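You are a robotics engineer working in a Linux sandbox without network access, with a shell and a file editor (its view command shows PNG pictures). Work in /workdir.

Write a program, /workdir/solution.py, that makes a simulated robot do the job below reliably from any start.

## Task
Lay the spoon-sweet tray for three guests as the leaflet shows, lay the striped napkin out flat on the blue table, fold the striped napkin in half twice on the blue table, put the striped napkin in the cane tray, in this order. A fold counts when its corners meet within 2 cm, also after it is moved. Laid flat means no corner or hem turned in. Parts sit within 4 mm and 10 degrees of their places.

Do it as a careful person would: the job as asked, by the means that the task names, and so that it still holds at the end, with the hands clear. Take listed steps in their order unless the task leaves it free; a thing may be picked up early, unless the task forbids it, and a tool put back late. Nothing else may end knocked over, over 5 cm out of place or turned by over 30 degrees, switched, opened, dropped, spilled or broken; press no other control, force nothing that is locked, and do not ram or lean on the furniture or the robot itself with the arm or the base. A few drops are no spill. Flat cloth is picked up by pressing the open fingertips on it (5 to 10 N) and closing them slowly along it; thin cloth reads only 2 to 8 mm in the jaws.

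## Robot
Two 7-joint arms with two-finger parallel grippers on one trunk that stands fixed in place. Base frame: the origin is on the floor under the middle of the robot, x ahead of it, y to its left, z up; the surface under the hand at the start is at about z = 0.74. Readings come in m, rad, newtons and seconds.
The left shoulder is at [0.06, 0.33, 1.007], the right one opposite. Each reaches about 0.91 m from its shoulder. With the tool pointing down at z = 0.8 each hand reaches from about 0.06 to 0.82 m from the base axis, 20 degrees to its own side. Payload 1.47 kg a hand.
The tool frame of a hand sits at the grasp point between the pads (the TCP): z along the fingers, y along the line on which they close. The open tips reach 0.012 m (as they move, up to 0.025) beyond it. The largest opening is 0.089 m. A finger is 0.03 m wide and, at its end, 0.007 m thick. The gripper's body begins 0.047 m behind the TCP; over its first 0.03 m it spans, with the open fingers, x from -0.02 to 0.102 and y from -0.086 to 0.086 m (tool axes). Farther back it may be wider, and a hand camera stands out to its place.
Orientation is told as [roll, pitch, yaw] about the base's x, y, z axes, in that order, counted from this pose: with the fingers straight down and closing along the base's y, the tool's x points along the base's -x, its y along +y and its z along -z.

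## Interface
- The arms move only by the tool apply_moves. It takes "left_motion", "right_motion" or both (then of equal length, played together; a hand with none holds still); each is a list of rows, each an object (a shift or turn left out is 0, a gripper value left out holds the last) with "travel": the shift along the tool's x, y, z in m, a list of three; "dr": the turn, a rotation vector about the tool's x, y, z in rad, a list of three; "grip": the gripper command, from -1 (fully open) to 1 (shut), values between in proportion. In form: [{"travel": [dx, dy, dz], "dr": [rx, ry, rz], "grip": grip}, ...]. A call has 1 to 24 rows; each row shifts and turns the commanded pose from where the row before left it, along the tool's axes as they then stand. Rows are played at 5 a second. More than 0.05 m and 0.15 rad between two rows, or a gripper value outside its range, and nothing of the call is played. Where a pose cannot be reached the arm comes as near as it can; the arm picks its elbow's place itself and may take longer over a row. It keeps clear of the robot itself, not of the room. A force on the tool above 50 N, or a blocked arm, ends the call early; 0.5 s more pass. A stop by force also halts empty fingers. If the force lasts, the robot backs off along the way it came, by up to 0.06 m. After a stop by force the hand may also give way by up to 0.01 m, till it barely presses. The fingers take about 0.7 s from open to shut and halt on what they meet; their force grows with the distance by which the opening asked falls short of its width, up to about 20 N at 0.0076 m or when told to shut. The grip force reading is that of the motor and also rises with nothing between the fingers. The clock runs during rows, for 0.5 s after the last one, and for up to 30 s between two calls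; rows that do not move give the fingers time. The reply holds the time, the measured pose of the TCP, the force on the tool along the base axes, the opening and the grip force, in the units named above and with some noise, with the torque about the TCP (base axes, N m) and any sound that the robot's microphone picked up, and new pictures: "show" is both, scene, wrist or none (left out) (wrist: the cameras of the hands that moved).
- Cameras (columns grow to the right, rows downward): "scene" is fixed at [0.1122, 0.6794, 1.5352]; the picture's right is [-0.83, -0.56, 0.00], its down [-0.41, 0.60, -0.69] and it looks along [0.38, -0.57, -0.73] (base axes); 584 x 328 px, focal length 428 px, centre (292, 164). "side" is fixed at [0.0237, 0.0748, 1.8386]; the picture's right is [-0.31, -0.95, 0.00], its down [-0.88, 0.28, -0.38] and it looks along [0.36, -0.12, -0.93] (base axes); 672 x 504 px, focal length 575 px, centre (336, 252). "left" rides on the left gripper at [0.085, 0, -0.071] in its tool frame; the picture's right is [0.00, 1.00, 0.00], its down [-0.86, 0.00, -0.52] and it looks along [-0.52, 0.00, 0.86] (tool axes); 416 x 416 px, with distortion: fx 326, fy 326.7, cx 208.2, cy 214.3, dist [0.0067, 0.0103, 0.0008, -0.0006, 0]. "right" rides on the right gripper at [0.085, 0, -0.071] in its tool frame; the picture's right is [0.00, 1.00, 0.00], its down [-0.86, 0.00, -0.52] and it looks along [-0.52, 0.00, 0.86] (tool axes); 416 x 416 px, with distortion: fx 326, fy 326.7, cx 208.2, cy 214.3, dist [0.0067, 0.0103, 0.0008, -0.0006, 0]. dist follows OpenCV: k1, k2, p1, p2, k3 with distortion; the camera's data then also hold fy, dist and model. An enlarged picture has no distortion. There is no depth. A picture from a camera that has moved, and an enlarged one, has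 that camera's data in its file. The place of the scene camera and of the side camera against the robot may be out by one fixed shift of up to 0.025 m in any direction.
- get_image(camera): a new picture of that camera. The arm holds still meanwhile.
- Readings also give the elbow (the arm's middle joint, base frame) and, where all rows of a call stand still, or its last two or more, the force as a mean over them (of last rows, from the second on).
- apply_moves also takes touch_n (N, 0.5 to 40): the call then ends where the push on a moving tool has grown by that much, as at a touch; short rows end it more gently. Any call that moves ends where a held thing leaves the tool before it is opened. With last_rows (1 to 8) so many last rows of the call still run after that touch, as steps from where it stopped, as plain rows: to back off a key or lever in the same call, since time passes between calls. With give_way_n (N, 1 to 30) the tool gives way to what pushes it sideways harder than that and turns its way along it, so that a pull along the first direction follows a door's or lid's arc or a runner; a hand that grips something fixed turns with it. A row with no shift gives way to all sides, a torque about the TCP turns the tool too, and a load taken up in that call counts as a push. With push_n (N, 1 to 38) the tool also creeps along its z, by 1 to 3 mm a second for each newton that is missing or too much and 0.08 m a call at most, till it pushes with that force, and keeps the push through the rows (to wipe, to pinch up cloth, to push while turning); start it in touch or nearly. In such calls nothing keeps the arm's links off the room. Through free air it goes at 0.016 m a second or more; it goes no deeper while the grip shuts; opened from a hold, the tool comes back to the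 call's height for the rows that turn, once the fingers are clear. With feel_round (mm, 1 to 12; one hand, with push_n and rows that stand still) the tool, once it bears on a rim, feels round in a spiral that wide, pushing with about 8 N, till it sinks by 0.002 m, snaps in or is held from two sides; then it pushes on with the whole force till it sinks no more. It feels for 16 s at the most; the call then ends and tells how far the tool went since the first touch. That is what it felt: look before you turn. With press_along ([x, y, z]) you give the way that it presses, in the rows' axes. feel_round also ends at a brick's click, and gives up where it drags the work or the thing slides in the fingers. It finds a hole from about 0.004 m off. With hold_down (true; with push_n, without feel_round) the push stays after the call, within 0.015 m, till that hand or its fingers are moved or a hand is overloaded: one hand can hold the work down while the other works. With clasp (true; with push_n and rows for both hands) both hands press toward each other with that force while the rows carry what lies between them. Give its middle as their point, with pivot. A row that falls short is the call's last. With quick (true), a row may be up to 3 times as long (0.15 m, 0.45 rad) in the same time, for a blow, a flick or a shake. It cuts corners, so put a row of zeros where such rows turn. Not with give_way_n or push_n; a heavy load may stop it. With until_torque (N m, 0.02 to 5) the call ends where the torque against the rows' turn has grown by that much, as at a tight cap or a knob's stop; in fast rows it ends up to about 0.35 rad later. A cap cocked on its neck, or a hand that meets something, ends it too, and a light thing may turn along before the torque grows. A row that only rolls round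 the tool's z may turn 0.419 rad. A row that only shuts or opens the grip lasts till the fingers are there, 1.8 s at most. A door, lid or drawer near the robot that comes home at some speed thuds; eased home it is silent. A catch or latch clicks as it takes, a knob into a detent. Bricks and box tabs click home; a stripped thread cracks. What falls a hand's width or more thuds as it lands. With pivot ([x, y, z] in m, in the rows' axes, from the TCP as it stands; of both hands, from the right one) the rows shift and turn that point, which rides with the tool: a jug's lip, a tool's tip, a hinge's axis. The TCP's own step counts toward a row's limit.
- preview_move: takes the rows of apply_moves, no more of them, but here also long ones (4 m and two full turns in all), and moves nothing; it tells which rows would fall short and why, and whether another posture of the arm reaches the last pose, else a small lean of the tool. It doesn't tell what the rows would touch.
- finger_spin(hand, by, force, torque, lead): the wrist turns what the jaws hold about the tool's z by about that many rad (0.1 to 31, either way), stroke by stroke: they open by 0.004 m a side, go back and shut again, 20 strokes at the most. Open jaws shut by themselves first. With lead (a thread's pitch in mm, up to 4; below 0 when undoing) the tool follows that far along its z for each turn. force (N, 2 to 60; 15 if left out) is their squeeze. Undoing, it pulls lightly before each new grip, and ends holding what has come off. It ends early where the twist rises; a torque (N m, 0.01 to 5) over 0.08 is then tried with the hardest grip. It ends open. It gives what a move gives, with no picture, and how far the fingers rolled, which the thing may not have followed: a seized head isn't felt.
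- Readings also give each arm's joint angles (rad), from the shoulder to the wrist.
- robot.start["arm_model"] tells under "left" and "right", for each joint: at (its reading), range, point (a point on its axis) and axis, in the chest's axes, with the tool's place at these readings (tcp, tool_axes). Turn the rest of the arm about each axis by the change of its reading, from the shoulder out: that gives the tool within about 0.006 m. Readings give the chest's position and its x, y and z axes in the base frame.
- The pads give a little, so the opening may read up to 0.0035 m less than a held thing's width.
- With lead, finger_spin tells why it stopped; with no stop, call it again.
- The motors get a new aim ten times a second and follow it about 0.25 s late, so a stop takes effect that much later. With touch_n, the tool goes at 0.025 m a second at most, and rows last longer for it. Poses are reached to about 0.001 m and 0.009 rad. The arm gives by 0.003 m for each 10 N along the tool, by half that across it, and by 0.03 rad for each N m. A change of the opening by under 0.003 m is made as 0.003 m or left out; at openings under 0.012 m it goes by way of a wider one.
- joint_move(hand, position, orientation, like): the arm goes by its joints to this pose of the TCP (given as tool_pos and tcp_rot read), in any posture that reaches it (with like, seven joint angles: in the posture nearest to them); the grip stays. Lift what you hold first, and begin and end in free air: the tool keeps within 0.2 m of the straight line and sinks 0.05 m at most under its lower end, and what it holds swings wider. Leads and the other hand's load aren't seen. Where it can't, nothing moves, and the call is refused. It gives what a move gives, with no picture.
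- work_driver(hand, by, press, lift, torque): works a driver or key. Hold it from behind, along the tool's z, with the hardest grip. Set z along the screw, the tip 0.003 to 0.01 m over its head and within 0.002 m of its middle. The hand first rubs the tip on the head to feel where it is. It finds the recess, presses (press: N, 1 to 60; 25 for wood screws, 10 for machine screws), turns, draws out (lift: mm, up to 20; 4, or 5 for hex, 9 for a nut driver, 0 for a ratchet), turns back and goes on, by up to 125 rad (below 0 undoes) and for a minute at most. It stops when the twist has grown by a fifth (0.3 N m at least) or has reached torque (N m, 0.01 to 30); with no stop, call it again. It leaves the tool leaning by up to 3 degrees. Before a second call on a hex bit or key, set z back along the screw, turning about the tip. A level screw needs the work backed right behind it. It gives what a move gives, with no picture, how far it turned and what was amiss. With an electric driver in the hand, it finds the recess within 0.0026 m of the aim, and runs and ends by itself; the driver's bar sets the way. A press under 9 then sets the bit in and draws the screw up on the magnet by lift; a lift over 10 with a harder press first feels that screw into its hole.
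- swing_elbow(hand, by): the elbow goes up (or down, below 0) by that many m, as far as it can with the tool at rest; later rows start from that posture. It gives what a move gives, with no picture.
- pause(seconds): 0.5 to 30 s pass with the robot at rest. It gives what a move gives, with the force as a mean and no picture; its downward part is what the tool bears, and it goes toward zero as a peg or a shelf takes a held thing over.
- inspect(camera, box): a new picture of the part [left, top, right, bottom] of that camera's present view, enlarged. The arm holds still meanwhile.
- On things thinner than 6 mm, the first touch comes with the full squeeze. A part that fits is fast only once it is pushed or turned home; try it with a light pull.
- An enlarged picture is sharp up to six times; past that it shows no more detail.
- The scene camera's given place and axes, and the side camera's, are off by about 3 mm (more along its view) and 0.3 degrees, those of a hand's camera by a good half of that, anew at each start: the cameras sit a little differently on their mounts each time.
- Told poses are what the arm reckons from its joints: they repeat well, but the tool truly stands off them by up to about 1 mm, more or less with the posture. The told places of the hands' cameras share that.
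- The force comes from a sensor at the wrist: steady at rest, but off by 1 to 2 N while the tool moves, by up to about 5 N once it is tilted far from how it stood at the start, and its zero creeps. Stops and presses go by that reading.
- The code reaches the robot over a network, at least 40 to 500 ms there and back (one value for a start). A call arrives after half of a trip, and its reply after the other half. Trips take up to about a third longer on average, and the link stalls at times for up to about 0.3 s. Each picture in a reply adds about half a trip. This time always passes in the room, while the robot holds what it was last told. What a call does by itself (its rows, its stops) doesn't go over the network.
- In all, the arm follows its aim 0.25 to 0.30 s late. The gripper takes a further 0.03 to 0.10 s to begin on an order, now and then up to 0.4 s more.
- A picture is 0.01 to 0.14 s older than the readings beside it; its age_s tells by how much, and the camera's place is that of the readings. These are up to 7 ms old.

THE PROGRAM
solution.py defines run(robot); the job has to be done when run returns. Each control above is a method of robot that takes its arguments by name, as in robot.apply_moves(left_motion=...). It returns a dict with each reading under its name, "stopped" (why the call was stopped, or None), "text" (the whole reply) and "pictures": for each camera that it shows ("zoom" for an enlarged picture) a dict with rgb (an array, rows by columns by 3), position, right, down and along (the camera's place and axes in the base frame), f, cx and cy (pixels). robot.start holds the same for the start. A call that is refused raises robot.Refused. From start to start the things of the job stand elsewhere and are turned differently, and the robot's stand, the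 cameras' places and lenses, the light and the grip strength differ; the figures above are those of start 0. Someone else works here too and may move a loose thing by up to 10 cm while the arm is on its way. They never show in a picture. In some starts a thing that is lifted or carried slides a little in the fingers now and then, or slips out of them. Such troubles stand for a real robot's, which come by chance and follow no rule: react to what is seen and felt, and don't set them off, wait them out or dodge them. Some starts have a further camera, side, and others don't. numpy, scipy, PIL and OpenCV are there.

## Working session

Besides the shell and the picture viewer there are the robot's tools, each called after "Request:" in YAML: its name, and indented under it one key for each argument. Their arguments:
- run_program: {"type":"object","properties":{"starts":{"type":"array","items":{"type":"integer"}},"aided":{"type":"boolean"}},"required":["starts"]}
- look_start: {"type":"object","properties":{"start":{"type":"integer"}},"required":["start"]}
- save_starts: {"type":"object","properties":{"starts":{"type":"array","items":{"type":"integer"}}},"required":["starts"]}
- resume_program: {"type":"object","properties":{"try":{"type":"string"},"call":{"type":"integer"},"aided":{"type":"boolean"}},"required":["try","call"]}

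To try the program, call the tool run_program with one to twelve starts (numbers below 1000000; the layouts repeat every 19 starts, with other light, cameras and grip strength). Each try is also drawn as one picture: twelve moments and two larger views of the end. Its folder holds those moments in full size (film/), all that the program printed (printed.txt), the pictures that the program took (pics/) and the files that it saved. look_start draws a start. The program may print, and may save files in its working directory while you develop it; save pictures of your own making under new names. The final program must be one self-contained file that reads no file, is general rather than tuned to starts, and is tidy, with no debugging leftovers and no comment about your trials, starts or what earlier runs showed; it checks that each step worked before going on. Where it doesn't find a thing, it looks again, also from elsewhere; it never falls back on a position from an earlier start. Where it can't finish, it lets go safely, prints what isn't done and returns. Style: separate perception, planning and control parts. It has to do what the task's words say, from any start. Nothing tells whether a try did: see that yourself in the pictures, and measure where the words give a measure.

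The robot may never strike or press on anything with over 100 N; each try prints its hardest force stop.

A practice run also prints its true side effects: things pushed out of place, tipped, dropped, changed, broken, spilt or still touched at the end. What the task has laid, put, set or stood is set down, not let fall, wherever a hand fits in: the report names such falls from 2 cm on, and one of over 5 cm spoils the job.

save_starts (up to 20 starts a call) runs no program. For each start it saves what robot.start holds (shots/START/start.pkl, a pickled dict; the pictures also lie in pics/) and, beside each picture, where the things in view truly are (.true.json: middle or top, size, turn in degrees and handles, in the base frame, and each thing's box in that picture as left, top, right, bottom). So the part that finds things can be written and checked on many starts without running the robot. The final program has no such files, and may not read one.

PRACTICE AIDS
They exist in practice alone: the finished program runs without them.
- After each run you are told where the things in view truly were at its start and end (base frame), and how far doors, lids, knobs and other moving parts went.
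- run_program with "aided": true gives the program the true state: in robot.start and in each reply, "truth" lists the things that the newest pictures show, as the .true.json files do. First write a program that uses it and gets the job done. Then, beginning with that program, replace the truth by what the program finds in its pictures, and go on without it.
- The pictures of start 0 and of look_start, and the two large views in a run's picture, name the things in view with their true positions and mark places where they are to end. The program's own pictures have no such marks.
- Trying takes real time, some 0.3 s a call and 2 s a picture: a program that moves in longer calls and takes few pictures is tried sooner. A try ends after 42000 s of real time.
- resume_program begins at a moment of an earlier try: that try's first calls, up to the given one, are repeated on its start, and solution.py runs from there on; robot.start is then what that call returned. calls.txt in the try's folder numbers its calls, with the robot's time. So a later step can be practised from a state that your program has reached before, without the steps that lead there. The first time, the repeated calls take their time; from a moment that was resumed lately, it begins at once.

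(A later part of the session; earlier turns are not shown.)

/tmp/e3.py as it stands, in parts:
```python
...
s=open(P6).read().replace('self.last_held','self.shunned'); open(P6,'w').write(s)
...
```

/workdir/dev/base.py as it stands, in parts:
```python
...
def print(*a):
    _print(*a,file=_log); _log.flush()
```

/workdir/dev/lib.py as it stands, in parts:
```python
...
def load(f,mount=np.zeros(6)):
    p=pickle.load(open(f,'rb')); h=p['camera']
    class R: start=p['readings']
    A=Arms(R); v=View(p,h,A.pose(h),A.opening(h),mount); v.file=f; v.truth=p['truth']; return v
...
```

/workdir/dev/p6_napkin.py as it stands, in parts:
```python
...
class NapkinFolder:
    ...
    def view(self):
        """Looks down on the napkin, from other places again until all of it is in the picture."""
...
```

```bash
cd /workdir; cat > dev/t42.py <<'EOF'
# fold 2 outcomes with the lower layer's protrusion before, and decomposition of the error afterwards
import sys,re,glob,ast,numpy as np
rows=[]
for pat in sys.argv[1:]:
  for d in sorted(glob.glob('/workdir/runs/'+pat)):
    on=False; C0=None; f1=None
    for l in open(d+'/log.txt'):
        m=re.match(r'  #\d+ pic right look<view.*?(\[\[.*\]\])',l)
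        if m: C0=np.array(ast.literal_eval(m[1]))
        if l.startswith('SNAP view') and on and C0 is not None:
            on=False
            if not p: continue
            a,b=L[0],L[1]; ahead=np.array([np.cos(a[2]),np.sin(a[2])]); along=np.array([-ahead[1],ahead[0]])
            rel=np.c_[(pre[:,:2]-a[:2])@along,(pre[:,:2]-a[:2])@ahead]
            sg=np.sign(rel[:,0].mean())
            A=[i for i in range(4) if rel[i,1]>0]; B=[i for i in range(4) if rel[i,1]<=0]
            if len(A)!=2: continue
            # lower layer = the adjacent pair with the smaller summed z
            pairs=[(i,j) for i in A for j in B if (i-j)%2]
            lo,hi=sorted(pairs,key=lambda q:pre[q[0],2]+pre[q[1],2])
            prot=[sg*(rel[lo[k],0]-rel[hi[k],0])*1000 for k in (0,1)]; sh=[(rel[lo[k],1]-rel[hi[k],1])*1000 for k in (0,1)]
            ah=np.array([np.cos(b[2]),np.sin(b[2])]); al=np.array([-ah[1],ah[0]])*sg
            R=np.c_[(C0[:,:2]-b[:2])@al,(C0[:,:2]-b[:2])@ah]*1000; way=-np.sign(R[:,1].mean()); R[:,1]*=-way
            k=0 if way>0 else 1
            order=[hi[k],lo[k],lo[1-k],hi[1-k]]
            P=C0[:,None]-C0
            print(d[-12:-9],d[-3:],'prot %3.0f %3.0f sh %3.0f %3.0f'%(*prot,*sh),'%-26s'%p,'E%3.0f'%(1000*np.linalg.norm(P,axis=-1).max()),'| side',*['%4.0f'%R[i,0] for i in order],'| len',*['%4.0f'%R[i,1] for i in order],'| z',*['%2.0f'%(1000*(C0[i,2]-.74)) for i in order],'#'+l.split()[2], 'Lopen' if sg>0 else 'Ropen')
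        if l.startswith('FOLD'):
            L=[np.array(list(map(float,x))) for x in re.findall(r'Line\((\S+) (\S+) y(\S+) s(\S+) ',l)]
            on=len(L)==2 and L[0][3]<0.2; pre=C0; p=None
        if on and l.startswith('PINCH'):
            m=re.search(r'opening=([\d.]+), push=(\d+)',l)
            p=('%s/%s '%m.groups() if m else '')+' '.join(l.split()[1:3])[:20]
EOF
python3 dev/t42.py '02[6-9]*' '03[1-6]*' '045*'
```

```text
026 151 prot  -3 -11 sh   2  -0 {'right': 0.0015,          E 23 | side   56   42   62   64 | len  111  122  127  124 | z  1  1  1  6 #183 Lopen
026 154 prot  -3 -27 sh   5  35 {'right': 0.0017,          E 19 | side   69   64   82   81 | len   93   91   92   99 | z  1  5  1  8 #196 Lopen
026 157 prot   0  -1 sh   0  -9 {'right': 0.0025,          E 12 | side   70   70   67   68 | len  117  120  127  120 | z  1  2  5 11 #210 Lopen
031 160 prot -24   1 sh -16  -7 {'right': 0.0025,          E 65 | side   68   19   20   56 | len  118   97  162  122 | z  2  1  1  3 #431 Lopen
031 163 prot  -0  -6 sh   7   4 {'right': 0.002,           E 49 | side   51   43   21   63 | len  120  127  152  128 | z  4  1  1  1 #475 Ropen
031 164 prot   0  -4 sh   3   1 {'right': 0.0021,          E 58 | side   58    1   19   46 | len  117  109  141  124 | z  1  0  3  5 #401 Ropen
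031 167 prot -11  -0 sh  -3 -11 {'right': 0.0032,          E 33 | side   68   61   53   72 | len   90  117  120  120 | z  1  1  4  1 #526 Ropen
032 172 prot  -7   1 sh   4   1 0.05/20 l3.2 r3.6          E 32 | side   72   63   45   46 | len  116  133  132  129 | z  1  5  2  6 #439 Lopen
032 173 prot  -2   0 sh   4   4 0.05/20 l3.1 r2.8          E 43 | side   82   77   49   50 | len   99  123  126  126 | z  1  1  1  3 #607 Ropen
032 174 prot  -2  -2 sh  -3  -8 0.05/20 l2.9 r3.1          E 31 | side   47   54   62   67 | len  103  130  130  115 | z  1  1  1  1 #599 Ropen
032 174 prot  -1  -4 sh  -4  -2 0.05/20 l2.9 r3.1          E 36 | side   67   64   34   34 | len  103  104  118  115 | z  1  5  1  3 #722 Ropen
032 176 prot  -0  -6 sh   2   2 0.05/20 l3.2 r9.0          E 45 | side   60   42   26   64 | len  121   97  134  114 | z  1  2 16  2 #513 Ropen
032 179 prot  -2  -3 sh  -3  -4 0.05/28 l77.5 r75.9        E196 | side   85   85   54   65 | len  -49  -57  137  123 | z  2  1  1  1 #530 Lopen
032 179 prot  -1   1 sh  -3   3 0.05/20 l3.2 r1.9          E 15 | side   77   74   72   75 | len  112  118  127  126 | z  2  8  1  4 #741 Lopen
032 183 prot  13  -3 sh   4  -5 0.05/20 l2.3 r10.1         E 79 | side  104   77   51  105 | len   35   73   87   30 | z  1  1  1  9 #367 Ropen
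032 183 prot  -1   1 sh   2  -3 0.044/20 l2.0 r2.0         E 22 | side   65   58   52   59 | len  128  139  147  126 | z  1  2  1  6 #567 Lopen
033 185 prot  27   5 sh  -6  -3 0.038/8 l2.8 r4.3          E 84 | side   86   90  101   99 | len  200  207  127  123 | z  1  5  2  5 #491 Lopen
033 186 prot  49  14 sh   5  -7 0.038/8 l4.5 r3.5          E113 | side   21   75  -32   46 | len  157  167  130  121 | z  1  1  4  2 #446 Lopen
033 187 prot   8   9 sh   6   6 0.038/8 l3.5 r3.2          E 25 | side   63   60   59   56 | len  186  189  177  167 | z  1  3  7 15 #621 Lopen
033 188 prot  15  51 sh   5   1 0.038/8 l2.4 r2.9          E279 | side  118  131  112   60 | len  -62  -68  199  201 | z  5  3  1  2 #433 Lopen
033 188 prot  18  12 sh   8   7 0.038/8 l2.4 r8.9          E265 | side  122  139  116  112 | len   -5  -14  236  250 | z  7  3  1  1 #517 Lopen
033 189 prot  28  17 sh  11   6 0.038/8 l2.0 r2.0          E275 | side   26   51   99   92 | len  -70  -86  170  186 | z 10  1  4  3 #542 Lopen
033 190 prot  19  11 sh   7  -5 0.038/8 l6.9 r2.4          E264 | side   38   56  121  102 | len  -45  -55  200  179 | z  3  1  5  6 #703 Lopen
033 190 prot  20  14 sh   6 -24 0.038/8 l2.4 r2.7          E268 | side   36   54  120  105 | len  -34  -45  215  202 | z  3  1  1  3 #717 Lopen
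033 190 prot  19  12 sh   7 -16 0.038/8 l2.4 r2.4          E273 | side   15   29  169  155 | len  -91 -106  128  117 | z  3  1  1  2 #732 Lopen
033 190 prot  20   7 sh   7 -16 0.038/8 l2.4 r2.7          E272 | side   63   83   92   88 | len  -43  -50  222  203 | z  3  1  1  3 #746 Lopen
033 190 prot  19   5 sh   7 -19 0.038/8 l2.4 r2.7          E272 | side   26   43  123  113 | len  -41  -53  207  190 | z  3  1  1  3 #761 Lopen
033 190 prot  20   5 sh   7 -18 0.038/8 l2.4 r3.3          E274 | side   98  118  128  122 | len  -64  -71  203  183 | z  3  1  1  4 #775 Lopen
033 190 prot  19   6 sh   8 -20 0.038/8 l2.4 r2.7          E276 | side   92  111  132  127 | len  -58  -66  209  192 | z  3  1  1  3 #789 Lopen
033 190 prot  19   5 sh   8 -18 0.038/8 l2.4 r2.7          E270 | side   19   36  126  116 | len  -47  -59  195  181 | z  3  1  1  4 #803 Lopen
033 191 prot  -9 -30 sh  -6  14 0.038/8 l7.2 r2.9          E 47 | side   62   61   40   75 | len  188  171  163  142 | z  3  2  2  1 #551 Ropen
033 192 prot   9  51 sh  -1   2 0.038/8 l2.4 r2.4          E274 | side  128  137  129   72 | len  -36  -36  232  231 | z  9  3  1  1 #713 Lopen
033 193 prot  -5 -12 sh -10 -13 0.038/8 l3.5 r2.0          E278 | side  118  109   50   54 | len  -23  -36  202  236 | z  1  2  2 10 #362 Lopen
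033 193 prot -11 -12 sh -33 -11 0.038/8 l2.0 r1.6          E277 | side  119  107   52   54 | len  -44  -56  189  216 | z  1  2  4 11 #376 Lopen
033 193 prot  -8 -14 sh -26  -9 0.038/8 l2.0 r3.5          E273 | side   87   79   73   84 | len  -49  -22  223  214 | z 10  4  1  1 #391 Lopen
033 193 prot  12  13 sh   4   4 0.038/8 l2.0 r8.6          E270 | side   45   59   54   46 | len  -29  -25  241  210 | z  6  1  1  1 #473 Lopen
033 193 prot  10  14 sh  30   2 0.038/8 l1.6 r4.7          E271 | side   75   89  102   93 | len  -26  -23  244  222 | z  6  1  1  3 #490 Lopen
033 193 prot   9  14 sh  22   3 0.038/8 l1.6 r2.7          E272 | side   96  106   90   73 | len  -31  -52  214  218 | z  4  1  1  3 #504 Lopen
033 194 prot  28   8 sh  11  -5 0.038/8 l3.6 r8.1          E141 | side   67   51  -41   98 | len  207  220  170  185 | z  6  3 19  1 #578 Lopen
034 195 prot   3  -1 sh  -1  -2 0.04/12 l2.0 r3.2          E 13 | side   55   50   62   58 | len  114  125  125  123 | z  2  2  1  4 #408 Ropen
034 195 prot  15  17 sh  -1  -9 0.036/12 l4.0 r2.4         E 85 | side   16   62   65  -11 | len  126  117  122  160 | z  2  1  1  1 #544 Ropen
034 196 prot  -5  -3 sh  -2  -8 0.04/12 l2.3 r2.3          E 13 | side  144  137  143  140 | len  104  114  114  111 | z  1  6  9 10 #453 Lopen
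034 198 prot  -2 -11 sh  -5  -9 0.036/18 l1.9 r1.6         E141 | side   67  -71   40   68 | len  113   96  124  118 | z  1  1 10  1 #432 Lopen
034 198 prot   9 -11 sh  17  -1 0.044/12 l3.2 r2.4         E 28 | side   54   68   62   68 | len   99  119  119  121 | z  0  3  7  7 #638 Lopen
034 199 prot  -2  14 sh  -5 -24 0.04/18 l1.5 r8.4          E 39 | side   65   56   65   46 | len  115  125  126  103 | z  1  6  7 32 #1069 Ropen
034 199 prot  11   6 sh  -0  -3 0.04/12 l1.5 r3.2          E 26 | side   56   63   61   61 | len  121  109  124  110 | z  1  3 24 20 #1206 Ropen
034 200 prot  -0   0 sh -15  -6 0.036/18 l3.3 r2.2         E 31 | side   74   76   72   67 | len  116  100  123  129 | z  2  4  3  1 #686 Ropen
034 202 prot  -3  -0 sh   4  -1 0.04/12 l3.1 r3.1          E 12 | side   16   12   14   14 | len  141  152  151  144 | z  1  4  5  8 #421 Ropen
034 202 prot -22   0 sh -15 -12 0.044/12 l2.7 r1.7         E 20 | side   72   65   74   80 | len  106  115  122  103 | z  1  2  2  4 #606 Lopen
034 204 prot  -0  -3 sh  -1  -9 0.04/18 l2.0 r2.0          E147 | side   60  -75   35   65 | len  113  165  154  121 | z  1  1  6  4 #415 Ropen
034 206 prot   4  -6 sh -14  -9 0.04/18 l1.9 r1.9          E128 | side   44  -46  -73   54 | len  143   71  153  142 | z  1 16  2  1 #456 Ropen
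036 221 prot   0  -1 sh  -1  -3 0.04/12 l4.8 r5.1          E 38 | side   64   45   40   64 | len  119  140  149  122 | z  5  1  3  6 #273 Lopen
036 221 prot   1 -11 sh  -3  -7 0.04/12 l2.6 r1.9          E 81 | side   62   17   28   61 | len   67   60  114  127 | z  4  1  1 10 #484 Ropen
036 223 prot  -1  -1 sh  -4  -8 0.04/12 l4.0 r4.0          E 23 | side   65   54   65   68 | len  121  131  133  120 | z  2  1  4 15 #294 Lopen
036 224 prot  -5  -2 sh   5   5 0.04/12 l4.4 r6.0          E 36 | side   63   35   37   64 | len  118  111  133  122 | z  3  0 23 11 #304 Lopen
036 224 prot   3  -1 sh   8  -0 0.04/12 l5.6 r6.0          E 18 | side   68   55   65   58 | len  115  125  126  118 | z  1  8  7  5 #682 Lopen
036 225 prot  11  19 sh   8   4 0.04/12 l4.4 r3.2          E 57 | side   26   62   62   15 | len  127  126  124  156 | z  1  1  2  7 #211 Ropen
036 225 prot  -6  -2 sh -18  -6 0.04/12 l4.0 r4.8          E 39 | side   61   27   50   62 | len  118  107  127  123 | z  1  3  2  5 #473 Ropen
036 226 prot  -1   3 sh  -8 -11 0.04/12 l1.6 r2.0          E106 | side   63  -14  -19   49 | len  116   68  174  124 | z  8  1  8 12 #668 Ropen
036 229 prot  -1  -2 sh   1  -1 0.04/12 l5.5 r6.0          E 16 | side   67   63   63   67 | len  119  124  128  123 | z  1  6 12 17 #485 Lopen
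036 231 prot  -3  -6 sh  -5   1 0.04/12 l6.1 r1.9          E 57 | side   70   26   29   66 | len  117   92  149  123 | z  1  1  1  1 #346 Ropen
036 231 prot   3  -0 sh   4   0 0.04/12 l1.6 r1.9          E 49 | side   43   61   24   66 | len  110  126  146  121 | z 17  6  2 10 #570 Ropen
045 232 prot   7  -8 sh   5  -2 0.06/10 r2.7 l3.3          E 31 | side   36   37   40   51 | len   98  120  128  121 | z  4  2  1  1 #899 Lopen
045 233 prot -13   1 sh -18  -9 0.06/10 l3.2 r2.8          E 70 | side   53   29   -1   49 | len  110  121  156  117 | z  4 10  1  4 #402 Ropen
045 233 prot  -2  -1 sh   3   0 0.06/10 l9.2 r2.1          E 41 | side   65   39   51   57 | len  112  144  115  116 | z  1  1  3  8 #586 Ropen
045 233 prot  -0   1 sh   7   3 0.06/10 l6.0 r2.8          E 35 | side   30   37   54   62 | len  106  116  112  104 | z  1  1  1 15 #818 Ropen
045 234 prot  -2  -3 sh   2   6 0.06/10 r2.5 l9.7          E 61 | side   61   36   27   60 | len   89  128  138  113 | z  1  2 11  1 #665 Lopen
045 234 prot -21 -12 sh -15  -0 0.06/10 r2.9 l2.5          E 44 | side   31  -13    2   14 | len   68   76   98   86 | z  2  0  9 14 #859 Lopen
045 237 prot  15 -33 sh   9   6 0.06/10 l3.2 r2.0          E 67 | side   20   36   34   60 | len   56   89  103  110 | z  1  1  1  1 #635 Ropen
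045 239 prot   2  -4 sh   6  -8 0.06/10 r4.3 l2.8          E 26 | side   63   64   59   59 | len   90  112  116  112 | z  1  2  2 13 #453 Lopen
045 239 prot  -2   9 sh  11   8 0.06/10 r2.5 l8.7          E 48 | side   63   32   37   59 | len   88  107  126  113 | z  1  1 14  1 #643 Lopen
045 240 prot  -1  -3 sh   7   2 0.06/10 l4.4 r3.3          E 19 | side   66   65   63   70 | len   93  110  111  104 | z  1  5  5  7 #1530 Ropen
045 241 prot  -2  -2 sh   1   5 0.06/10 l9.7 r2.0          E 87 | side   58    7  -22   50 | len  124   99  140  124 | z  1  1 31  9 #692 Ropen
045 243 prot  -4  -4 sh  10  11 0.06/10 r2.9 l8.4          E 70 | side   63   28    4   66 | len  102  114  140  113 | z  1  1  4  4 #390 Lopen
045 243 prot   3   7 sh   3   3 0.06/10 r2.4 l3.1          E 38 | side   54   41   42   55 | len   74  100  110  110 | z  2  2  1 14 #749 Lopen
045 247 prot  -3   2 sh  -6 -10 0.06/10 l3.1 r9.7          E 43 | side   53   17   35   59 | len  113  118  137  109 | z  2  1  1  2 #427 Ropen
045 250 prot  10   3 sh   8   9 0.06/10 l2.7 r3.3          E 22 | side   44   59   65   62 | len  103   98  108  115 | z  1  3  5  1 #659 Ropen
045 250 prot   2   1 sh   1  -5 0.06/10 l3.9 r3.6          E 16 | side   61   56   58   56 | len  107  119  116  109 | z  1  2  6 15 #766 Ropen
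```

```bash
cd /workdir; python3 dev/t28.py '034*' 2 | grep -v -E '^ *(long|edge) ' | cut -c1-110; python3 dev/t28.py '03[7-9]*' 2| cut -c1-110
```

```text
195 ('0.04', '12') l2.0 r3.2
    0 s128  -65 -139    |  -66 -137    |  -59  138    |  -62  137    |
    P       -60 -123   0|  -60 -119  -1|  -58  123  -1|  -62  124   0| 
    H       -61  -11 126|  -57  -19 122|  -57    6 124|  -58    6 127| E25
  std       -61 -125   7|  -57 -123   4|  -57 -111   7|  -51 -124   6| E15
    H       -63  -11 126|  -58  -16 122|  -57    3 123|  -58    1 127| E19
    R E13 #408
195 ('0.036', '12') l4.0 r2.4
    0 s125  -70 -139    |  -53 -130    |  -44  136    |  -59  135    |
    P       -67 -122   0|  -53 -123   0|  -44  128  -2|  -58  122  -8| 
    H       -63   -7 126|  -10   -6 133|  -24   48 133|  -54   12 125| E67
  std       -65 -121   8|   -3 -153   1|  -19 -129   8|  -57 -118   8| E70
    H       -66  -17 123|   -3   -2 132|  -20   51 128|  -57    4 124| E83
    R E85 #544
196 ('0.04', '12') l2.3 r2.3
    0 s128   64 -136    |   61 -144    |   71  134    |   65  132    |
    P        68 -116  -5|   66 -124  -3|   71  121  -2|   65  122   0| 
    H        67  -17 117|   65  -12 125|   71   24 118|   61   18 124| E41
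    H        68  -13 117|   67   -7 125|   70   19 118|   62   10 125| E32
    R E13 #453
198 ('0.036', '18') l1.9 r1.6
    0 s128   70 -137    |   59 -147    |   63  130    |   61  125    |
    P        69 -117  -4|   62 -128   0|   60  121  -3|   57  119   0| 
    H        63    6 121|   38   -9 140|   60    6 119|  -67   64 135| E143
    H        65   -5 121|   39   13 130|   61   -0 122|  -71   65 135| E153
  std        67 -118   7|   38 -122  -2|   66 -113   7|  -71  -96   7| E140
    R E141 #432
198 ('0.044', '12') l3.2 r2.4
    0 s128   68 -140    |   57 -141    |   58  116    |   67  133    |
    P        72 -118  -2|   63 -119  -2|   63   98 -16|   73  114  -5| 
    H        71  -16 115|   63   -7 116|   52   40  92|   64   32 113| E63
    H        69  -18 121|   60  -11 121|   61   25 114|   69   -4 122| E44
    R E28 #638
199 ('0.04', '18') l1.5 r8.4
    0 s125  -54 -118    |  -69 -141    |  -61  140    |  -59  135    |
    P       -49  -99 -28|  -64 -124   0|  -63  125  -7|  -61  125   0| 
    H       -48  -31 110|  -59  -17 128|  -61   26 121|  -54   11 128| E59
    H       -48  -26 110|  -60  -12 127|  -62   25 120|  -57   15 127| E53
  std       -44 -103 -24|  -64 -126   1|  -63 -115   8|  -55 -124   3| E40
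    R E39 #1069
199 ('0.04', '12') l1.5 r3.2
    0 s125  -67 -137    |  -60 -134    |  -47  135    |  -57  135    |
    P       -64 -122  -4|  -59 -120  -2|  -49  122  -2|  -58  121  -0| 
    H       -62   -9 124|  -55   -7 120|  -52   17 123|  -56   15 120| E28
    H       -62   -2 124|  -54   -0 120|  -55   23 122|  -56   23 119| E26
  std       -59 -124 -16|  -59 -110 -12|  -55 -122   8|  -62 -109   6| E26
    R E26 #1206
200 ('0.036', '18') l3.3 r2.2
    0 s127  -70 -141    |  -70 -135    |  -61  140    |  -61  125    |
    P       -68 -122   0|  -68 -119   0|  -64  126  -3|  -64  111  -1| 
    H       -69  -12 122|  -63    2 127|  -62   15 127|  -60   14 118| E28
  std       -70 -123   5|  -69 -123   6|  -71 -118   6|  -71 -106   6| E17
    H       -67  -14 124|  -57    2 133|  -63   13 128|  -62   13 117| E28
    R E31 #686
202 ('0.04', '12') l3.1 r3.1
    0 s128  -65 -137    |  -65 -138    |  -68  132    |  -65  136    |
    P       -67 -118  -1|  -68 -118   0|  -70  117  -5|  -67  123   0| 
    H       -73   -2 116|  -67   -1 126|  -74   19 119|  -68   15 127| E23
    H       -75   -2 116|  -67    1 128|  -75   21 119|  -70   18 128| E24
    R E12 #421
202 ('0.044', '12') l2.7 r1.7
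    0 s124   62 -144    |   62 -132    |   68  133    |   46  118    |
    P        66 -121   0|   66 -109  -1|   63  115 -21|   46  108   0| 
    H        75   -1 123|   82  -11 101|   71   38 114|   55    1 122| E52
  std        75 -122   7|   80 -104   4|   75 -105   7|   64 -118   6| E22
    H        74    0 124|   82   -6 100|   75   25 118|   57    3 122| E37
    R E20 #606
204 ('0.04', '18') l2.0 r2.0
    0 s122  -57 -135    |  -53 -144    |  -63  131    |  -62  130    |
    P       -60 -116  -5|  -59 -125  -0|  -56  116  -4|  -56  119  -0| 
    H       -63  -23 117|  -41  -26 132|  -58    4 121|   38   58 132| E130
    H       -62  -25 118|  -39  -18 132|  -58    1 122|   89  -14 132| E152
  std       -65 -120   3|  -34 -154   3|  -60 -112   7|   75 -164   7| E147
    R E147 #415
206 ('0.04', '18') l1.9 r1.9
    0 s119  -61 -138    |  -56 -146    |  -58  137    |  -62  122    |
    P       -64 -116  -3|  -60 -127  -1|  -54  125 -11|  -57  120  -0| 
    H       -60  -11 121|   41  -32 174|  -61   -0 124|   39   49 132| E118
    H       -61  -13 121|   45   37 138|  -60    9 124|   54   83 130| E151
    R E128 #456
221 ('0.06', '10') l9.0 r2.9
    0 s126  -73 -138    |  -67 -136    |  -64  133    |  -64  134    |
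    P       -75 -109  -3|  -70 -107   0|  -69  104  -4|  -65  114  -1| 
    H       -75    1 107|  -68    0 109|  -66   25 104|  -51   38 115| E45
    L       -69 -109   9|  -67 -106   9|  -62  -98   9|  -43 -126   9| E34
    R E33 #52
221 ('0.06', '10') l4.8 r2.9
    0 s113  -82 -137    |  -76 -135    |  -71  134    |  -72  135    |
    P       -83 -108  -3|  -77 -109   1|  -72  105  -3|  -61  124  -1| 
    H       -78   -5 106|  -68   -5 112|  -66   23 101|  -41   24 123| E50
    L       -84 -105   6|  -75 -110   8|  -72  -93   8|  -47 -126   8| E43
    R E43 #21
221 ('0.06', '10') l2.6 r2.9
    0 s113  -83 -135    |  -77 -134    |  -69  135    |  -69  136    |
    P       -83 -106  -3|  -74 -109   1|  -71  106  -3|  -61  122  -0| 
    H       -86   -5 104|  -73   -5 107|  -74   20 101|  -53   29 125| E51
    L       -82 -107   6|  -73 -110   8|  -71  -96   8|  -49 -126   8| E39
    R E38 #26
```

```bash
cd /workdir; grep -n -A32 'def turn_over' dev/old/v35/p6_napkin.py; grep -n -A32 'def plan_turning' dev/old/v35/p3b_napkin.py; cat dev/xr.py; cat dev/cl.py
```

```text
204:    def turn_over(self, cloth, carry):
205-        """Lays the napkin with its free hem upside down, for the next spreading to take it by that hem."""
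206-        note('FLIP', carry.down[-1], carry.margin)
207-        self.pinch_up(cloth, carry)
208-        self.trace(carry, carry.up + carry.down)
209-        self.undo_pinches(carry)
210-        self.scene.napkin, self.last_held, self.wiped, self.last_share = self.site.xy, [carry.down[2].end(hand) for hand in HANDS], [], 0.4
211-
212-    def spread(self, cloth):
213-        """Lays the napkin out by two of its tips, or else by one. Where that brings no gain, the pinch is varied."""
214-        first, self.wiped = self.last_share is None, []
215-        self.stalls = 0 if first or cloth.share > min(self.last_share + 0.06, 0.85) else self.stalls + 1
216-        self.last_share = cloth.share
217-        style = OTHER_STYLES[(self.stalls - 1) % len(OTHER_STYLES)] if self.stalls else PLAIN
218-        carry = None if first or self.stalls % 4 == 3 else self.choose_spreading(cloth, style)
219-        if carry:
220-            self.pinch_up(cloth, carry)
221-            self.last_held = [carry.down[-1].end(hand) for hand in HANDS]
222-            self.trace(carry, carry.up, 0.18)
223-            span = self.stretch(carry)
224-            self.trace(carry, [replace(line, span=span) for line in carry.down])
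225-        else:
226-            tip = max(cloth.tips(), key=lambda tip: min(tip.turn, 1.0) + 2 * tip.likeness * (not first) - 8 * dist(tip.xy, (0.2, 0.0)))
227-            carry = plan_tug(cloth, tip, style, 0.3 if self.stalls > 1 or cloth.share < 0.3 else 0.0, self.site, self.scene.solids())
228-            note('TUG', tip, carry.down[0], carry.margin)
229-            self.pinch_up(cloth, carry)
230-            self.last_held = []
231-            self.trace(carry, carry.up + carry.down, 0.15)
232-        self.undo_pinches(carry)
233-        self.scene.napkin = self.site.xy
234-
235-    def choose_spreading(self, cloth, style):
236-        """The carry by the likeliest hem that both hands reach, rather not the one that was held last."""
270:def plan_turning(cloth, hems, site, table, solids):
271-    """Both hands let the napkin hang by one of these hems, lay its lower part down on its face,
272-    and the rest back over that."""
273-    carries = []
274-    for hem, shift in itertools.product(hems, patch((0.0, -0.04, 0.04), (0.02, -0.01))):
275-        pinches, first, way, hanging = hem_pinches(cloth, replace(hem, span=hem.span - 0.008), PLAIN)
276-        if abs(wrap(first.yaw - site.yaw)) < 2.2:
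277-            middle, upper = Line(site.outward(shift), first.yaw + wrap(site.yaw - first.yaw), first.span), hanging - 0.17
278-            turning = middle.moved(-way * 0.115, upper + 0.004)
279-            down = touching_down(turning.moved(-way * upper, 0), -way, hanging, 0.04) + [
280-                turning, middle.moved(-way * 0.03, 0.03), middle.moved(0, 0.018), middle.moved(0, 0.008)]
281-            carries.append(plan_carry(pinches, first, hoist(first, down[0]), down, solids))
282-            if carries[-1].margin > 0.006:
283-                break
284-    return max(carries, key=lambda carry: carry.margin, default=None)
285-
286-
287-def fold_pinches(line, style):
288-    return {hand: Pinch(line.end(hand), heading(line.yaw), style) for hand in HANDS}
289-
290-
291-def middle_lines(cloth):
292-    """The lines that the napkin can be folded along, each both ways round, with the length of the halves."""
293-    corners = cloth.frame()
294-    middles = (corners + np.roll(corners, -1, 0)) / 2
295-    lines = [(Line.between(middles[k], middles[k - 2]), dist(middles[k - 1], middles[k - 3]) / 2) for k in range(4)]
296-    return [(replace(line, span=line.span - (0.016 if line.span > 0.75 * NAPKIN_SIDE else 0.008)), length)
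297-            for line, length in lines if line.span < 2.4 * length]
298-
299-
300-def plan_fold(cloth, style, site, table, solids):
301-    """Both hands pinch up the ends of a middle line, let the halves hang together, and draw them onto the table:
302-    on the left of the site, where both hands reach, and turned so that they can take the next middle line."""
import os, pickle
NAME = '221'; SPOT = None
VS = [(0.06, 10, 0.012, 0.016, 0.06, 0.0, 0.05, 8), (0.06, 10, 0.012, 0.016, 0.06, 0.02, 0.045, 5)]
DEEP = dict(left=0, right=0)
def restore(robot, name):
    B = Bench(robot); B.arms.rest(); f = '/workdir/dev/state_%s.pk' % name
    if os.path.exists(f):
        st = pickle.load(open(f, 'rb')); B.scene.napkin = st.pop('napkin')
        for k, v in st.items():
            kind = {'table': None, 'tray': TRAY, 'block': BLOCK, 'basket': BASKET, 'leaflet': LEAFLET}[k]
            setattr(B.scene, k, Thing(kind or Kind('table', v[2], 0, 0), v[0], v[1]))
    else:
        B.survey(); pickle.dump(dict({k: (t.xy, t.yaw, t.kind.half) for k in ('table', 'tray', 'block', 'basket', 'leaflet') for t in [getattr(B.scene, k)]}, napkin=B.scene.napkin), open(f, 'wb'))
    return B
def _truth(self, tag):
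    r = self.arms.robot; A = self.arms
    tips = np.array([A.pose(h).p + TIP_LENGTH * A.pose(h).R[:, 2] for h in HANDS])
    r.get_image(camera='right')
    t = [t for t in r.truth or [] if t['name'] == 'striped napkin']
    note('STAGE', tag, r.n, str(dict(tips=np.round(tips, 4).tolist(), C=t[0]['own_corners'] if t else None, w=[A.opening(h) for h in HANDS])))

SPLAY = [0.0]
def _pose(self, hand, turn):
    p = Pose([0, 0, 0], self.yaw + turn, self.tilt * heading(self.yaw) - SIDE[hand] * SPLAY[0] * heading(self.yaw + np.pi / 2))
    return p.at(lifted(self.end(hand), self.height - DEEP[hand]) - TIP_LENGTH * p.R[:, 2])
Line.pose = _pose
def _start(self, hand):
    p = self.pinches[hand]; pose = Pose([0, 0, 0], bearing(p.closing) + np.pi / 2, -SIDE[hand] * SPLAY[0] * heading(self.up[0].yaw + np.pi / 2))
    return pose.at(lifted(p.xy, 0) - TIP_LENGTH * pose.R[:, 2])
Carry.start_pose = _start
def _wrench(A, h):
    R = A.pose(h).R; f, t = A.force(h), np.array(A.readings[h + '_ft_torque']); t = t - np.cross(0.021 * R[:, 2], f)
    return np.concatenate([f @ R, t @ R])
def run(robot):
    V = ticket(); robot.tag = 'cloth'
    B = restore(robot, NAME); F = NapkinFolder(B); S = B.scene; A = B.arms
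    F.site = plan_site(S.table, [s for s in S.solids() if s is not S.basket]); note('TRAY DONE')
    cloth = F.view(); w, push, d_open, d_spine, splay, lift, w2, push2 = VS[V]; style = Style(w, push); note('VARIANT', VS[V])
    C = np.array([t for t in robot.truth if t['name'] == 'striped napkin'][0]['own_corners'])[:, :2].mean(0)
    carry = plan_fold(cloth, style, F.site, S.table, S.solids()); SPLAY[0] = splay
    first = carry.up[0]; side = heading(first.yaw + np.pi / 2); op = np.sign((C - first.middle) @ side)
    first = replace(first, middle=first.middle - op * side * (d_open - d_spine) / 2, span=first.span + 0.008 - d_open - d_spine)
    carry.pinches = {h: replace(p, xy=first.end(h)) for h, p in carry.pinches.items()}
    L = carry.down[0].height - 0.014; top = L + 0.028
    carry.down = [replace(l, span=first.span - 0.002) for l in carry.down]; carry.down[0].height = top
    carry.up = [replace(first, height=top), replace(carry.down[0], height=top)]
    note('FOLD', carry.up[0], carry.down[-1], carry.margin)
    sp, oh = ('right', 'left') if op > 0 else ('left', 'right')
    def shut(hand, w, push):
        ramp = list(np.linspace(w, 0.014, int((w - 0.014) / 0.006) + 1)[1:]) + [0.0]
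        A.play({hand: [STILL] * 3 * bool(push) + [dict(STILL, grip=grip_command(o)) for o in ramp]}, **(dict(push_n=push) if push else {}))
        if push and A.squeeze(hand) < 15: A.play({hand: [dict(STILL, grip=1.0)] * 2}, push_n=2)
    def snap(tag):
        robot.get_image(camera=oh); note('SNAP', tag, robot.n)
    F.come_over(None, {hand: carry.start_pose(hand) for hand in HANDS}, w)
    A.go(oh, A.pose(oh).at_height(0.075), opening=0.07)
    F.touch_down(sp); shut(sp, w, push)
    note('PINCH', *['%s%.1f' % (hand[0], 1000 * A.opening(hand)) for hand in HANDS], carry.margin, style)
    _truth(F, 'P'); snap('P')
    if lift: A.go(sp, A.pose(sp).moved(up=lift), speed=0.04); _truth(F, 'T'); snap('T')
    C = np.array([t for t in robot.truth if t['name'] == 'striped napkin'][0]['own_corners'])[:, :2].mean(0)
    ahead = heading(first.yaw); goal = carry.start_pose(oh); goal = goal.moved(ahead * ((C - goal.xy) @ ahead)); note('SHIFT', goal.xy - carry.start_pose(oh).xy)
    A.go(oh, goal.at_height(0.06), opening=w2); A.go(oh, goal.at_height(0.042)); F.touch_down(oh); snap('D')
    shut(oh, w2, push2); _truth(F, 'C'); note('CLAMP', A.opening(oh), A.squeeze(oh))
    def zoom(): robot.inspect(camera=oh, box=[170, 130, 416, 376]); note('SNAP zoom', robot.n)
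    F.trace(carry, carry.up, 0.12); _truth(F, 'H')
    F.trace(carry, carry.down, 0.12); _truth(F, 'std'); zoom()
    F.release(carry); F.view()
# compact cloth log: cl.py 'run*'
import sys,glob,re
for d in sorted(glob.glob('/workdir/runs/'+sys.argv[1]),key=lambda s:int(s.split('start')[-1])):
    out=[]; on=False; opt={}
    for l in open(d+'/log.txt'):
        w=l.split()
        if l.startswith('TRAY DONE'): on=True
        if l.startswith('TROUBLE'): out.append('!'+l[8:50].strip())
        if not on: continue
        if l.startswith('OPT'): opt=dict(x.split('=') for x in w[1:])
        if l.startswith('SNAP view'):
            s=float(w[4]); m=re.search(r'box \[ ?(\d+) +(\d+)\] d (-?\d+)(?: T ([\d.]+) \[(.*?)\])?',l); D=sorted(map(int,m[5].split(','))) if m[5] else [0]*6
            x='d'+m[3] if s>0.85 else 'e%d[%s,%s]d%s'%(D[1],m[1],m[2],m[3]) if D[1]<50 and D[2]>220 else 'E%d[%s,%s]d%s'%(D[5],m[1],m[2],m[3]) if D[5]<90 else ''
            out.append('| #%s %d%s'%(w[2],round(s*100),x))
        elif l.startswith('WIPE'): out.append('WIPE%s'%opt.get('wipe',''))
        elif l.startswith('TURN'): out.append('TURN%.0f%s'%(57.3*float(w[2]),'' if float(w[3])>0 else 'no'))
        elif l.startswith('FLIP'): out.append('FLIP')
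        elif l.startswith('TUG'): out.append('HI' if re.search(r'h0\.3',l) else 'tug')
        elif l.startswith('FOLD'): out.append('FOLD(%s)'%'/'.join('%.0f'%(1000*float(opt[k])) for k in ('clamp','ridge') if k in opt))
        elif l.startswith('STOW'): out.append('STOW')
        elif l.startswith('PINCH'):
            m=re.search(r'opening=([\d.]+), push=(\d+), cover=([\d.]+), inset=([\d.]+), turn=([\d.]+)',l)
            k={('0.038','6'):'',('0.038','3'):'L',('0.038','4'):'A',('0.05','10'):'F',('0.044','3'):'I',('0.038','5'):'',('0.038','8'):'',('0.05','7'):'F',('0.06','8'):''}.get((m[1],m[2]),'%s/%s:'%(m[1][3:],m[2]))
            out.append(k+'/'.join(x[1:] for x in w[1:3] if x[0] in 'lr'))
        elif l.startswith('SETBACK'): out.append('x'+w[-2][:4]+w[-1][:4])
        elif l.startswith('ALL'): out.append('DONE')
        elif l.startswith('TRACE'): out.append('t:'+w[1])
        elif l.startswith('Traceback'): out.append('CRASH')
    print(d.split('start')[-1],' '.join(out)); print()
```

```bash
cd /workdir; python3 dev/cl.py '045_start247' | cut -c1-170 | head -90; python3 -c "
import pickle,glob
p=pickle.load(open(sorted(glob.glob('runs/045_start247/c*.pkl'))[-1],'rb'))
print([t for t in p['truth'] if 'napkin' in t['name']])"
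```

```text
247 | #310 35 tug 3.5 | #324 45 2.0/3.9 | #347 49 L2.3/3.1 | #368 72 2.0/2.3 | #388 103d4 FOLD() 37/7:2.0/2.0 | #404 53e10[140,285]d2 FOLD(5) 6/10:3.1/9.7 | #427 29E43[14

[{'name': 'striped napkin', 'centre': [0.447, -0.239, 0.742], 'corners': [[0.263, -0.188, 0.741], [0.394, -0.427, 0.743], [0.613, -0.286, 0.746], [0.496, -0.057, 0.741]], 'top_z': 0.75, 'own_corners': [[0.496, -0.057, 0.741], [0.263, -0.188, 0.741], [0.394, -0.427, 0.743], [0.595, -0.287, 0.741]], 'lies_open': 0.98}]
```

```bash
cd /workdir; python3 dev/cl.py '045*'
```

```text
232 | #281 31 tug 2.4 | #292 33 L8.7/3.6 | #311 39 A6.9/0.9 | #331 45 3.6/2.4 | #351 91d41 2.4/2.4 | #372 96d33 2.1/2.1 | #391 98d32 0.0/2.4 xmissit | #412 99d30 0.0/2.7 xmissit | #432 98d30 2.4/2.4 | #453 92d32 3.3/2.7 | #475 93d30 4.5/2.1 | #497 89d40 2.4/2.4 | #518 98d27 6.0/2.1 | #540 97d29 2.4/2.1 | #561 96d29 7.5/2.1 | #578 93d28 2.7/2.1 | #596 92d29 2.4/2.4 | #617 90d30 2.7/2.4 | #637 88d29 3.6/2.4 | #658 87d30 2.1/2.1 | #678 99d23 WIPE | #686 101d18 WIPE | #694 101d15 WIPE | #702 100d16 2.4/2.1 | #724 103d10 2.1/2.1 | #744 104d11 WIPE | #752 103d16 2.1/2.1 | #770 102d11 WIPE | #778 103d13 2.4/2.1 | #799 104d11 WIPE | #807 103d14 2.4/2.4 | #828 103d9 WIPE | #836 103d9 2.4/2.4 | #858 104d9 FOLD() 37/7:2.1/2.1 | #875 52e12[142,282]d5 FOLD(12) 6/10:2.7/3.3 | #899 28E31[145,149]d11 STOW 6.0 DONE F8.4 | #935 37 L3.9/2.1 | #955 43 2.1/2.1 | #973 40 L2.4/3.6 !time

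233 | #316 34 tug 2.3 | #327 43 2.3/8.5 | #349 98d7 WIPE | #357 99d5 FOLD() 37/7:2.3/2.3 | #376 52e22[141,280]d7 FOLD(12) 6/10:3.2/2.8 | #402 30E70[149,178]d16 HI L3.2 | #418 30 A3.7/7.1 | #439 44 4.4/11.3 | #460 93d18 2.1/3.7 | #480 94d7 1.6/2.1 | #497 91d8 TURN-87 | #506 78 2.3/2.3 | #527 92d6 2.3/2.3 | #547 103d2 FOLD() 37/7:2.1/2.1 | #563 53e9[142,281]d6 FOLD(5) 6/10:9.2/2.1 | #586 29E41[145,167]d24 HI L3.2 | #601 37 8.5/3.2 | #623 37e26[128,297]d37 L2.8/2.1 | #643 41 A7.1/4.4 | #663 42 HI 2.3 | #679 32 I3.7/3.2 | #699 41 2.3/4.4 | #720 45 L2.8/2.3 | #741 76 2.3/2.3 | #761 101d5 2.1/2.1 | #778 103d3 FOLD() 37/7:2.1/2.1 | #793 53e10[140,285]d4 FOLD(5) 6/10:6.0/2.8 | #818 29E35[150,159]d22 HI L0.0 xmissit | #828 29E41[152,161]d23 HI A2.3 !time

234 | #366 33 tug 2.5 | #377 36 L2.5/2.2 | #396 47 3.6/2.9 | #416 46 L2.5/2.5 | #433 44 A2.5/1.4 | #452 48 HI 2.2 | #464 33 I6.8/1.1 | #482 35 F5.8/1.4 | #502 32 L4.3/2.9 | #523 40 2.5/4.3 | #543 48 7.9/2.2 t:lost | #563 53 L2.2/0.0 xmissit | #579 58 A4.3/2.2 | #600 93d9 2.2/2.2 | #617 101d10 WIPE | #625 102d4 FOLD() 37/7:2.2/2.2 | #642 53e7[141,283]d6 FOLD(12) 6/10:2.5/9.7 | #665 28E61[143,164]d29 HI L4.3 | #680 26 A4.0/0.0 xmissit | #698 25 HI 2.5 | #711 47 2.2/9.4 | #728 82 2.2/2.2 | #745 99d8 2.5/2.2 | #765 103d8 WIPE | #773 75 L2.2/2.2 | #790 103d7 WIPE | #798 100d7 2.5/2.2 | #818 104d4 FOLD() 37/7:2.2/2.2 | #835 54e26[141,284]d4 FOLD(5) 6/10:2.9/2.5 | #859 29E44[152,154]d10 STOW 4.3 F2.9 xcanetray | #894 31 L2.9/2.2 !time

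237 | #363 33 tug 2.9 | #377 35 tug L0.7 | #388 27 A2.0/2.0 | #410 49 3.6/3.6 | #430 48 L4.0/3.6 | #452 50 HI A2.3 | #464 42 HI 2.9 | #476 30 I2.9/0.0 xmissit | #495 33 HI F2.9 | #507 38 L2.3/8.8 | #524 45 0.0/2.9 xmissit | #540 48 tug L2.0 | #551 62 4.0/5.9 | #571 62 L2.0/8.8 t:short t:short t:short | #590 100d11 WIPE | #598 100d4 FOLD() 37/7:2.0/2.0 | #613 52e35[140,279]d8 FOLD(5) 6/10:3.2/2.0 | #635 25E67[140,147]d13 STOW 4.3 DONE F10.1 | #669 38 A2.0/2.9 | #691 76 4.0/2.0 | #711 85 TURN-88 xwasmove | #715 85 TURN-88 | #723 68 L2.3/2.3 | #745 87d17 TURN-98 | #754 80 2.9/2.3 | #776 91d35 3.2/2.0 | #797 92d19 TURN-93 xwasmove | #801 92d19 4.0/2.3 | #821 87d15 4.0/2.3 | #842 85 L2.9/2.3 | #864 80 A3.6/2.0 | #883 85 TURN-104 | #892 71 7.6/2.9 !time

239 | #339 37 tug 2.8 | #353 44 1.9/7.7 t:short t:short t:short t:short t:short | #375 82 TURN91 | #384 76 2.5/1.9 | #406 103d7 WIPE | #414 103d6 FOLD() 37/7:1.9/1.9 | #430 53e18[143,281]d6 FOLD(12) 6/10:4.3/2.8 | #453 27E26[143,144]d5 STOW 8.7 DONE F9.9 | #484 36 L3.1/1.9 | #504 49 5.3/9.9 | #528 83 TURN-93 | #537 71 1.9/1.9 | #556 101d12 WIPE | #568 99d12 WIPE | #576 99d11 1.9/1.9 | #593 103d9 WIPE | #605 103d4 FOLD() 37/7:1.9/1.9 | #621 54e12[141,285]d7 FOLD(5) 6/10:2.5/8.7 | #643 29E48[146,163]d25 HI L0.0 xmissit | #653 29E47[145,166]d28 HI A0.0 xmissit | #663 29E46[145,165]d28 HI 2.8 | #678 37 1.9/2.5 | #696 87d21 8.1/1.9 t:short | #714 99d14 WIPE | #722 99d13 2.5/1.9 t:short t:short t:short | #744 100d14 WIPE | #752 100d14 2.5/1.9 t:short t:short t:short | #774 101d13 WIPE | #782 101d12 2.5/1.9 t:short t:short t:short | #804 102d12 WIPE | #812 102d13 2.5/1.9 t:short t:short t:short t:short | #835 102d13 WIPE | #843 101d14 TURN89 | #852 86d12 1.9/1.9 | #870 103d13 WIPE | #878 102d13 WIPE | #886 103d14 1.9/1.9 | #906 103d16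 WIPE | #914 103d16 TURN-90 | #923 85 2.5/2.5 !time

240 !a dish is not in its pocket: it is not to | #1441 35 tug 2.2 | #1452 43 1.9/3.7 | #1472 87d5 1.9/1.9 | #1490 103d5 FOLD() 37/7:1.9/1.9 | #1506 53e8[142,280]d5 FOLD(12) 6/10:4.4/3.3 | #1530 27E19[143,145]d7 STOW 8.9 DONE F10.4 | #1561 31 L3.7/1.9 | #1580 30 A2.2/5.2 | #1601 29 HI 3.0 | #1613 41 3.0/1.9 | #1634 39 L5.6/2.2 | #1655 81 1.9/1.9 | #1674 96d24 2.2/1.9 | #1697 99d21 1.9/1.9 | #1714 101d23 WIPE !time

241 | #480 33 tug 2.3 | #491 35 tug L4.7 | #505 28 HI A2.0 | #517 29 HI 2.0 | #531 47 tug 3.9 | #547 44 tug L0.8 t:lost | #559 43 A1.6/2.0 | #578 57 10.5/2.0 t:short t:short t:short | #599 92d9 2.0/2.0 | #618 100d18 WIPE | #626 101d5 TURN-90 | #635 87d16 2.0/2.0 | #654 104d3 FOLD() 37/7:2.0/2.0 | #669 53e5[142,281]d5 FOLD(5) 6/10:9.7/2.0 | #692 30E87[165,166]d11 HI L11.7 | #706 36 11.3/2.0 | #724 79 TURN-63 | #733 74 9.0/2.0 | #752 98d14 TURN-91 | #761 80 2.0/9.0 | #778 40 tug L2.0 | #789 56 7.4/2.0 t:lost | #813 39 tug L3.9 | #827 43 A3.1/2.3 | #846 60 2.0/2.0 | #863 95d25 2.0/2.0 | #882 98d25 WIPE | #890 98d24 3.9/2.0 | #912 97d22 5.9/2.0 | #932 102d12 2.0/2.0 | #950 99d10 WIPE | #962 58 L10.5/2.0 | #980 84 5.9/2.0 | #1000 85 9.0/2.0 !time

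243 | #299 33 tug 1.9 | #310 36 L2.4/2.4 | #332 72 2.4/1.9 | #352 102d5 FOLD() 37/7:1.9/1.9 | #368 54e13[142,286]d6 FOLD(12) 6/10:2.9/8.4 | #390 30E70[157,169]d5 STOW 5.5 DONE F7.7 | #424 31 tug L2.9 | #438 30 HI A1.9 | #450 40 tug 2.9 | #465 31 L3.6/3.1 | #486 43 1.9/4.3 | #508 33 tug L4.1 | #522 33 HI A2.9 | #534 37 HI 1.9 | #546 51 tug 1.9 | #558 43 tug L6.5 | #573 43 A3.1/6.5 | #595 50 8.4/2.4 | #616 77 1.9/3.6 | #637 85 2.9/1.9 | #658 90d15 TURN-89 | #667 89d13 1.9/1.9 | #686 99d18 WIPE | #695 100d8 WIPE | #703 100d8 WIPE | #711 101d4 FOLD() 37/7:1.9/1.9 | #726 52e17[140,281]d6 FOLD(12) 6/10:2.4/3.1 | #749 26E38[141,146]d11 STOW 8.4 DONE F7.9 | #780 30 L4.3/4.8 | #802 27 A1.7/5.3 | #824 52 8.9/7.7 | #842 58 tug L1.9 !time

246 | #525 35 tug 2.5 | #536 37 tug L1.5 | #549 32 HI A9.2 | #561 46 tug 8.5 | #572 39e16[125,288]d33 tug L2.0 | #585 39e31[130,297]d33 HI A1.5 | #597 70 TURN127 | #608 64 2.0/2.0 | #625 78 2.0/1.5 | #645 101d2 xwasmove | #651 101d2 2.5/2.5 | #670 106d11 WIPE | #678 106d11 xwasmove | #684 106d11 WIPE | #691 106d10 xwasmove | #697 106d10 WIPE | #704 106d9 xwasmove | #710 106d9 WIPE | #717 106d8 FOLD() xwasmove | #723 106d8 FOLD() 37/7:2.0/6.7 t:lost | #741 53 L3.5/2.0 | #762 58 A3.5/1.5 | #784 64 2.0/2.0 | #806 108d13 WIPE | #814 108d9 WIPE | #822 109d7 FOLD() xwasmove | #828 109d8 FOLD() 37/7:5.5/0.8 | #846 59e35[170,300]d17 L2.5/5.3 | #866 64 A2.0/8.8 | #887 112d12 WIPE | #895 112d6 FOLD() xwasmove | #901 112d6 FOLD() 37/7:2.0/1.5 | #916 57e17[147,294]d7 HI 2.0 | #928 48 HI I2.0 | #942 45 F1.5/4.0 | #966 52 2.7/2.0 | #991 69 4.5/2.5 | #1013 77 2.0/2.5 | #1032 77 L8.8/2.7 | #1054 80 A2.0/2.0 | #1074 101d18 xwasmove | #1082 101d17 3.2/2.0 | #1103 105d14 xwasmove | #1109 105d14 2.5/1.5 !time

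247 | #310 35 tug 3.5 | #324 45 2.0/3.9 | #347 49 L2.3/3.1 | #368 72 2.0/2.3 | #388 103d4 FOLD() 37/7:2.0/2.0 | #404 53e10[140,285]d2 FOLD(5) 6/10:3.1/9.7 | #427 29E43[145,165]d23 HI L2.7 | #439 38 2.0/6.6 t:short t:short | #460 46 2.0/2.3 t:short t:short t:short | #482 52 L2.0/3.9 | #502 55 A2.0/3.9 | #521 60 HI 1.6 | #533 45 I2.0/3.1 | #553 75 3.1/2.3 | #573 75 TURN-72 | #582 72 L2.0/3.9 | #604 67 A2.3/2.0 | #624 99d20 WIPE | #635 99d21 2.0/2.0 | #652 103d18 WIPE | #661 103d18 TURN-88 | #670 82 2.3/2.3 | #692 103d17 WIPE | #701 103d17 TURN-87 | #710 81 2.0/2.0 | #728 103d17 WIPE | #738 103d17 TURN-88 | #747 81 2.3/2.3 | #769 104d18 WIPE | #779 103d18 TURN-89 | #789 82 2.0/2.0 | #807 103d17 WIPE | #817 103d18 TURN-88 | #826 81 4.3/2.0 | #848 98d19 TURN-89 | #857 80 2.0/2.0 | #875 103d18 WIPE | #883 103d17 2.0/2.3 | #903 103d17 WIPE | #911 103d17 2.0/2.3 | #931 103d17 WIPE | #939 103d18 2.3/2.3 | #959 103d16 WIPE | #967 103d17 2.0/2.0 | #984 104d16 WIPE | #992 103d17 2.3/2.0 !time

248 | #292 32 tug 3.2 | #306 36 L2.7/5.7 | #328 40 A2.4/8.4 | #348 75 1.9/1.9 | #366 101d10 WIPE | #374 90d13 2.4/1.9 | #394 86d11 8.4/1.9 | #411 100d16 WIPE | #419 102d11 WIPE | #427 102d10 1.9/1.9 | #444 103d10 WIPE | #452 103d11 2.4/1.9 | #472 104d11 WIPE | #480 104d11 1.9/1.9 | #499 102d13 WIPE | #507 103d12 1.9/1.9 | #525 103d12 WIPE | #533 101d15 WIPE | #541 101d13 1.9/2.4 | #561 102d13 WIPE | #569 101d13 WIPE | #577 101d13 1.9/2.4 | #599 101d13 WIPE | #607 101d13 0.0/1.9 xmissit | #626 94d13 WIPE | #634 101d12 1.9/1.9 | #652 104d12 WIPE | #660 104d12 1.9/1.9 | #678 101d13 WIPE | #686 103d13 WIPE | #694 103d12 1.9/1.9 | #712 104d12 WIPE | #720 101d12 1.9/1.9 | #739 83 L1.9/1.9 | #756 104d11 WIPE | #764 104d11 1.9/1.9 | #781 100d12 1.9/1.9 | #799 104d13 WIPE | #807 98d14 1.9/1.9 | #826 104d13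 WIPE | #834 104d12 1.9/2.4 | #855 103d12 WIPE | #863 100d13 1.9/1.9 | #883 102d12 WIPE | #891 103d11 1.9/1.9 | #909 104d12 WIPE | #917 104d12 1.9/1.9 | #936 104d12 WIPE | #944 103d12 1.9/2.4 | #965 97d14 1.9/1.9 | #984 102d12 WIPE | #992 100d12 1.9/1.9 | #1009 103d12 WIPE | #1017 104d12 1.9/1.9 | #1034 99d12 1.9/2.4 | #1054 105d12 WIPE | #1062 105d13 1.9/1.9 | #1079 102d13 1.9/2.4 | #1100 100d14 WIPE !time

250 | #489 33 tug 2.4 | #500 46 2.1/6.9 | #520 69 2.1/2.1 | #539 102d10 WIPE | #547 102d9 2.1/2.1 | #564 103d8 WIPE | #572 103d8 2.1/2.1 | #589 104d8 WIPE | #597 103d9 2.1/2.1 | #614 104d8 WIPE | #622 104d8 FOLD() 37/7:2.1/2.1 | #638 53e15[143,281]d6 FOLD(5) 6/10:2.7/3.3 | #659 28E22[144,145]d6 STOW 6.3 DONE F10.5 | #692 52 L2.1/2.1 | #710 92d11 2.1/2.1 | #728 102d5 FOLD() 37/7:2.1/2.1 | #743 53e10[143,277]d5 FOLD(5) 6/10:3.9/3.6 | #766 27E16[143,143]d4 STOW 6.3 DONE F9.9 | #799 42 L2.7/1.5 | #818 42 A8.7/2.1 | #835 43 HI 1.5 | #847 41 I0.9/1.2 | #864 45 F8.4/2.7 t:short | #885 37 L1.5/2.1 | #906 46 1.5/6.3 | #928 96d16 2.1/4.5 | #948 101d12 WIPE | #956 98d9 WIPE | #964 98d9 2.1/2.1 | #982 102d12 WIPE | #990 102d11 6.0/2.1 !time
```

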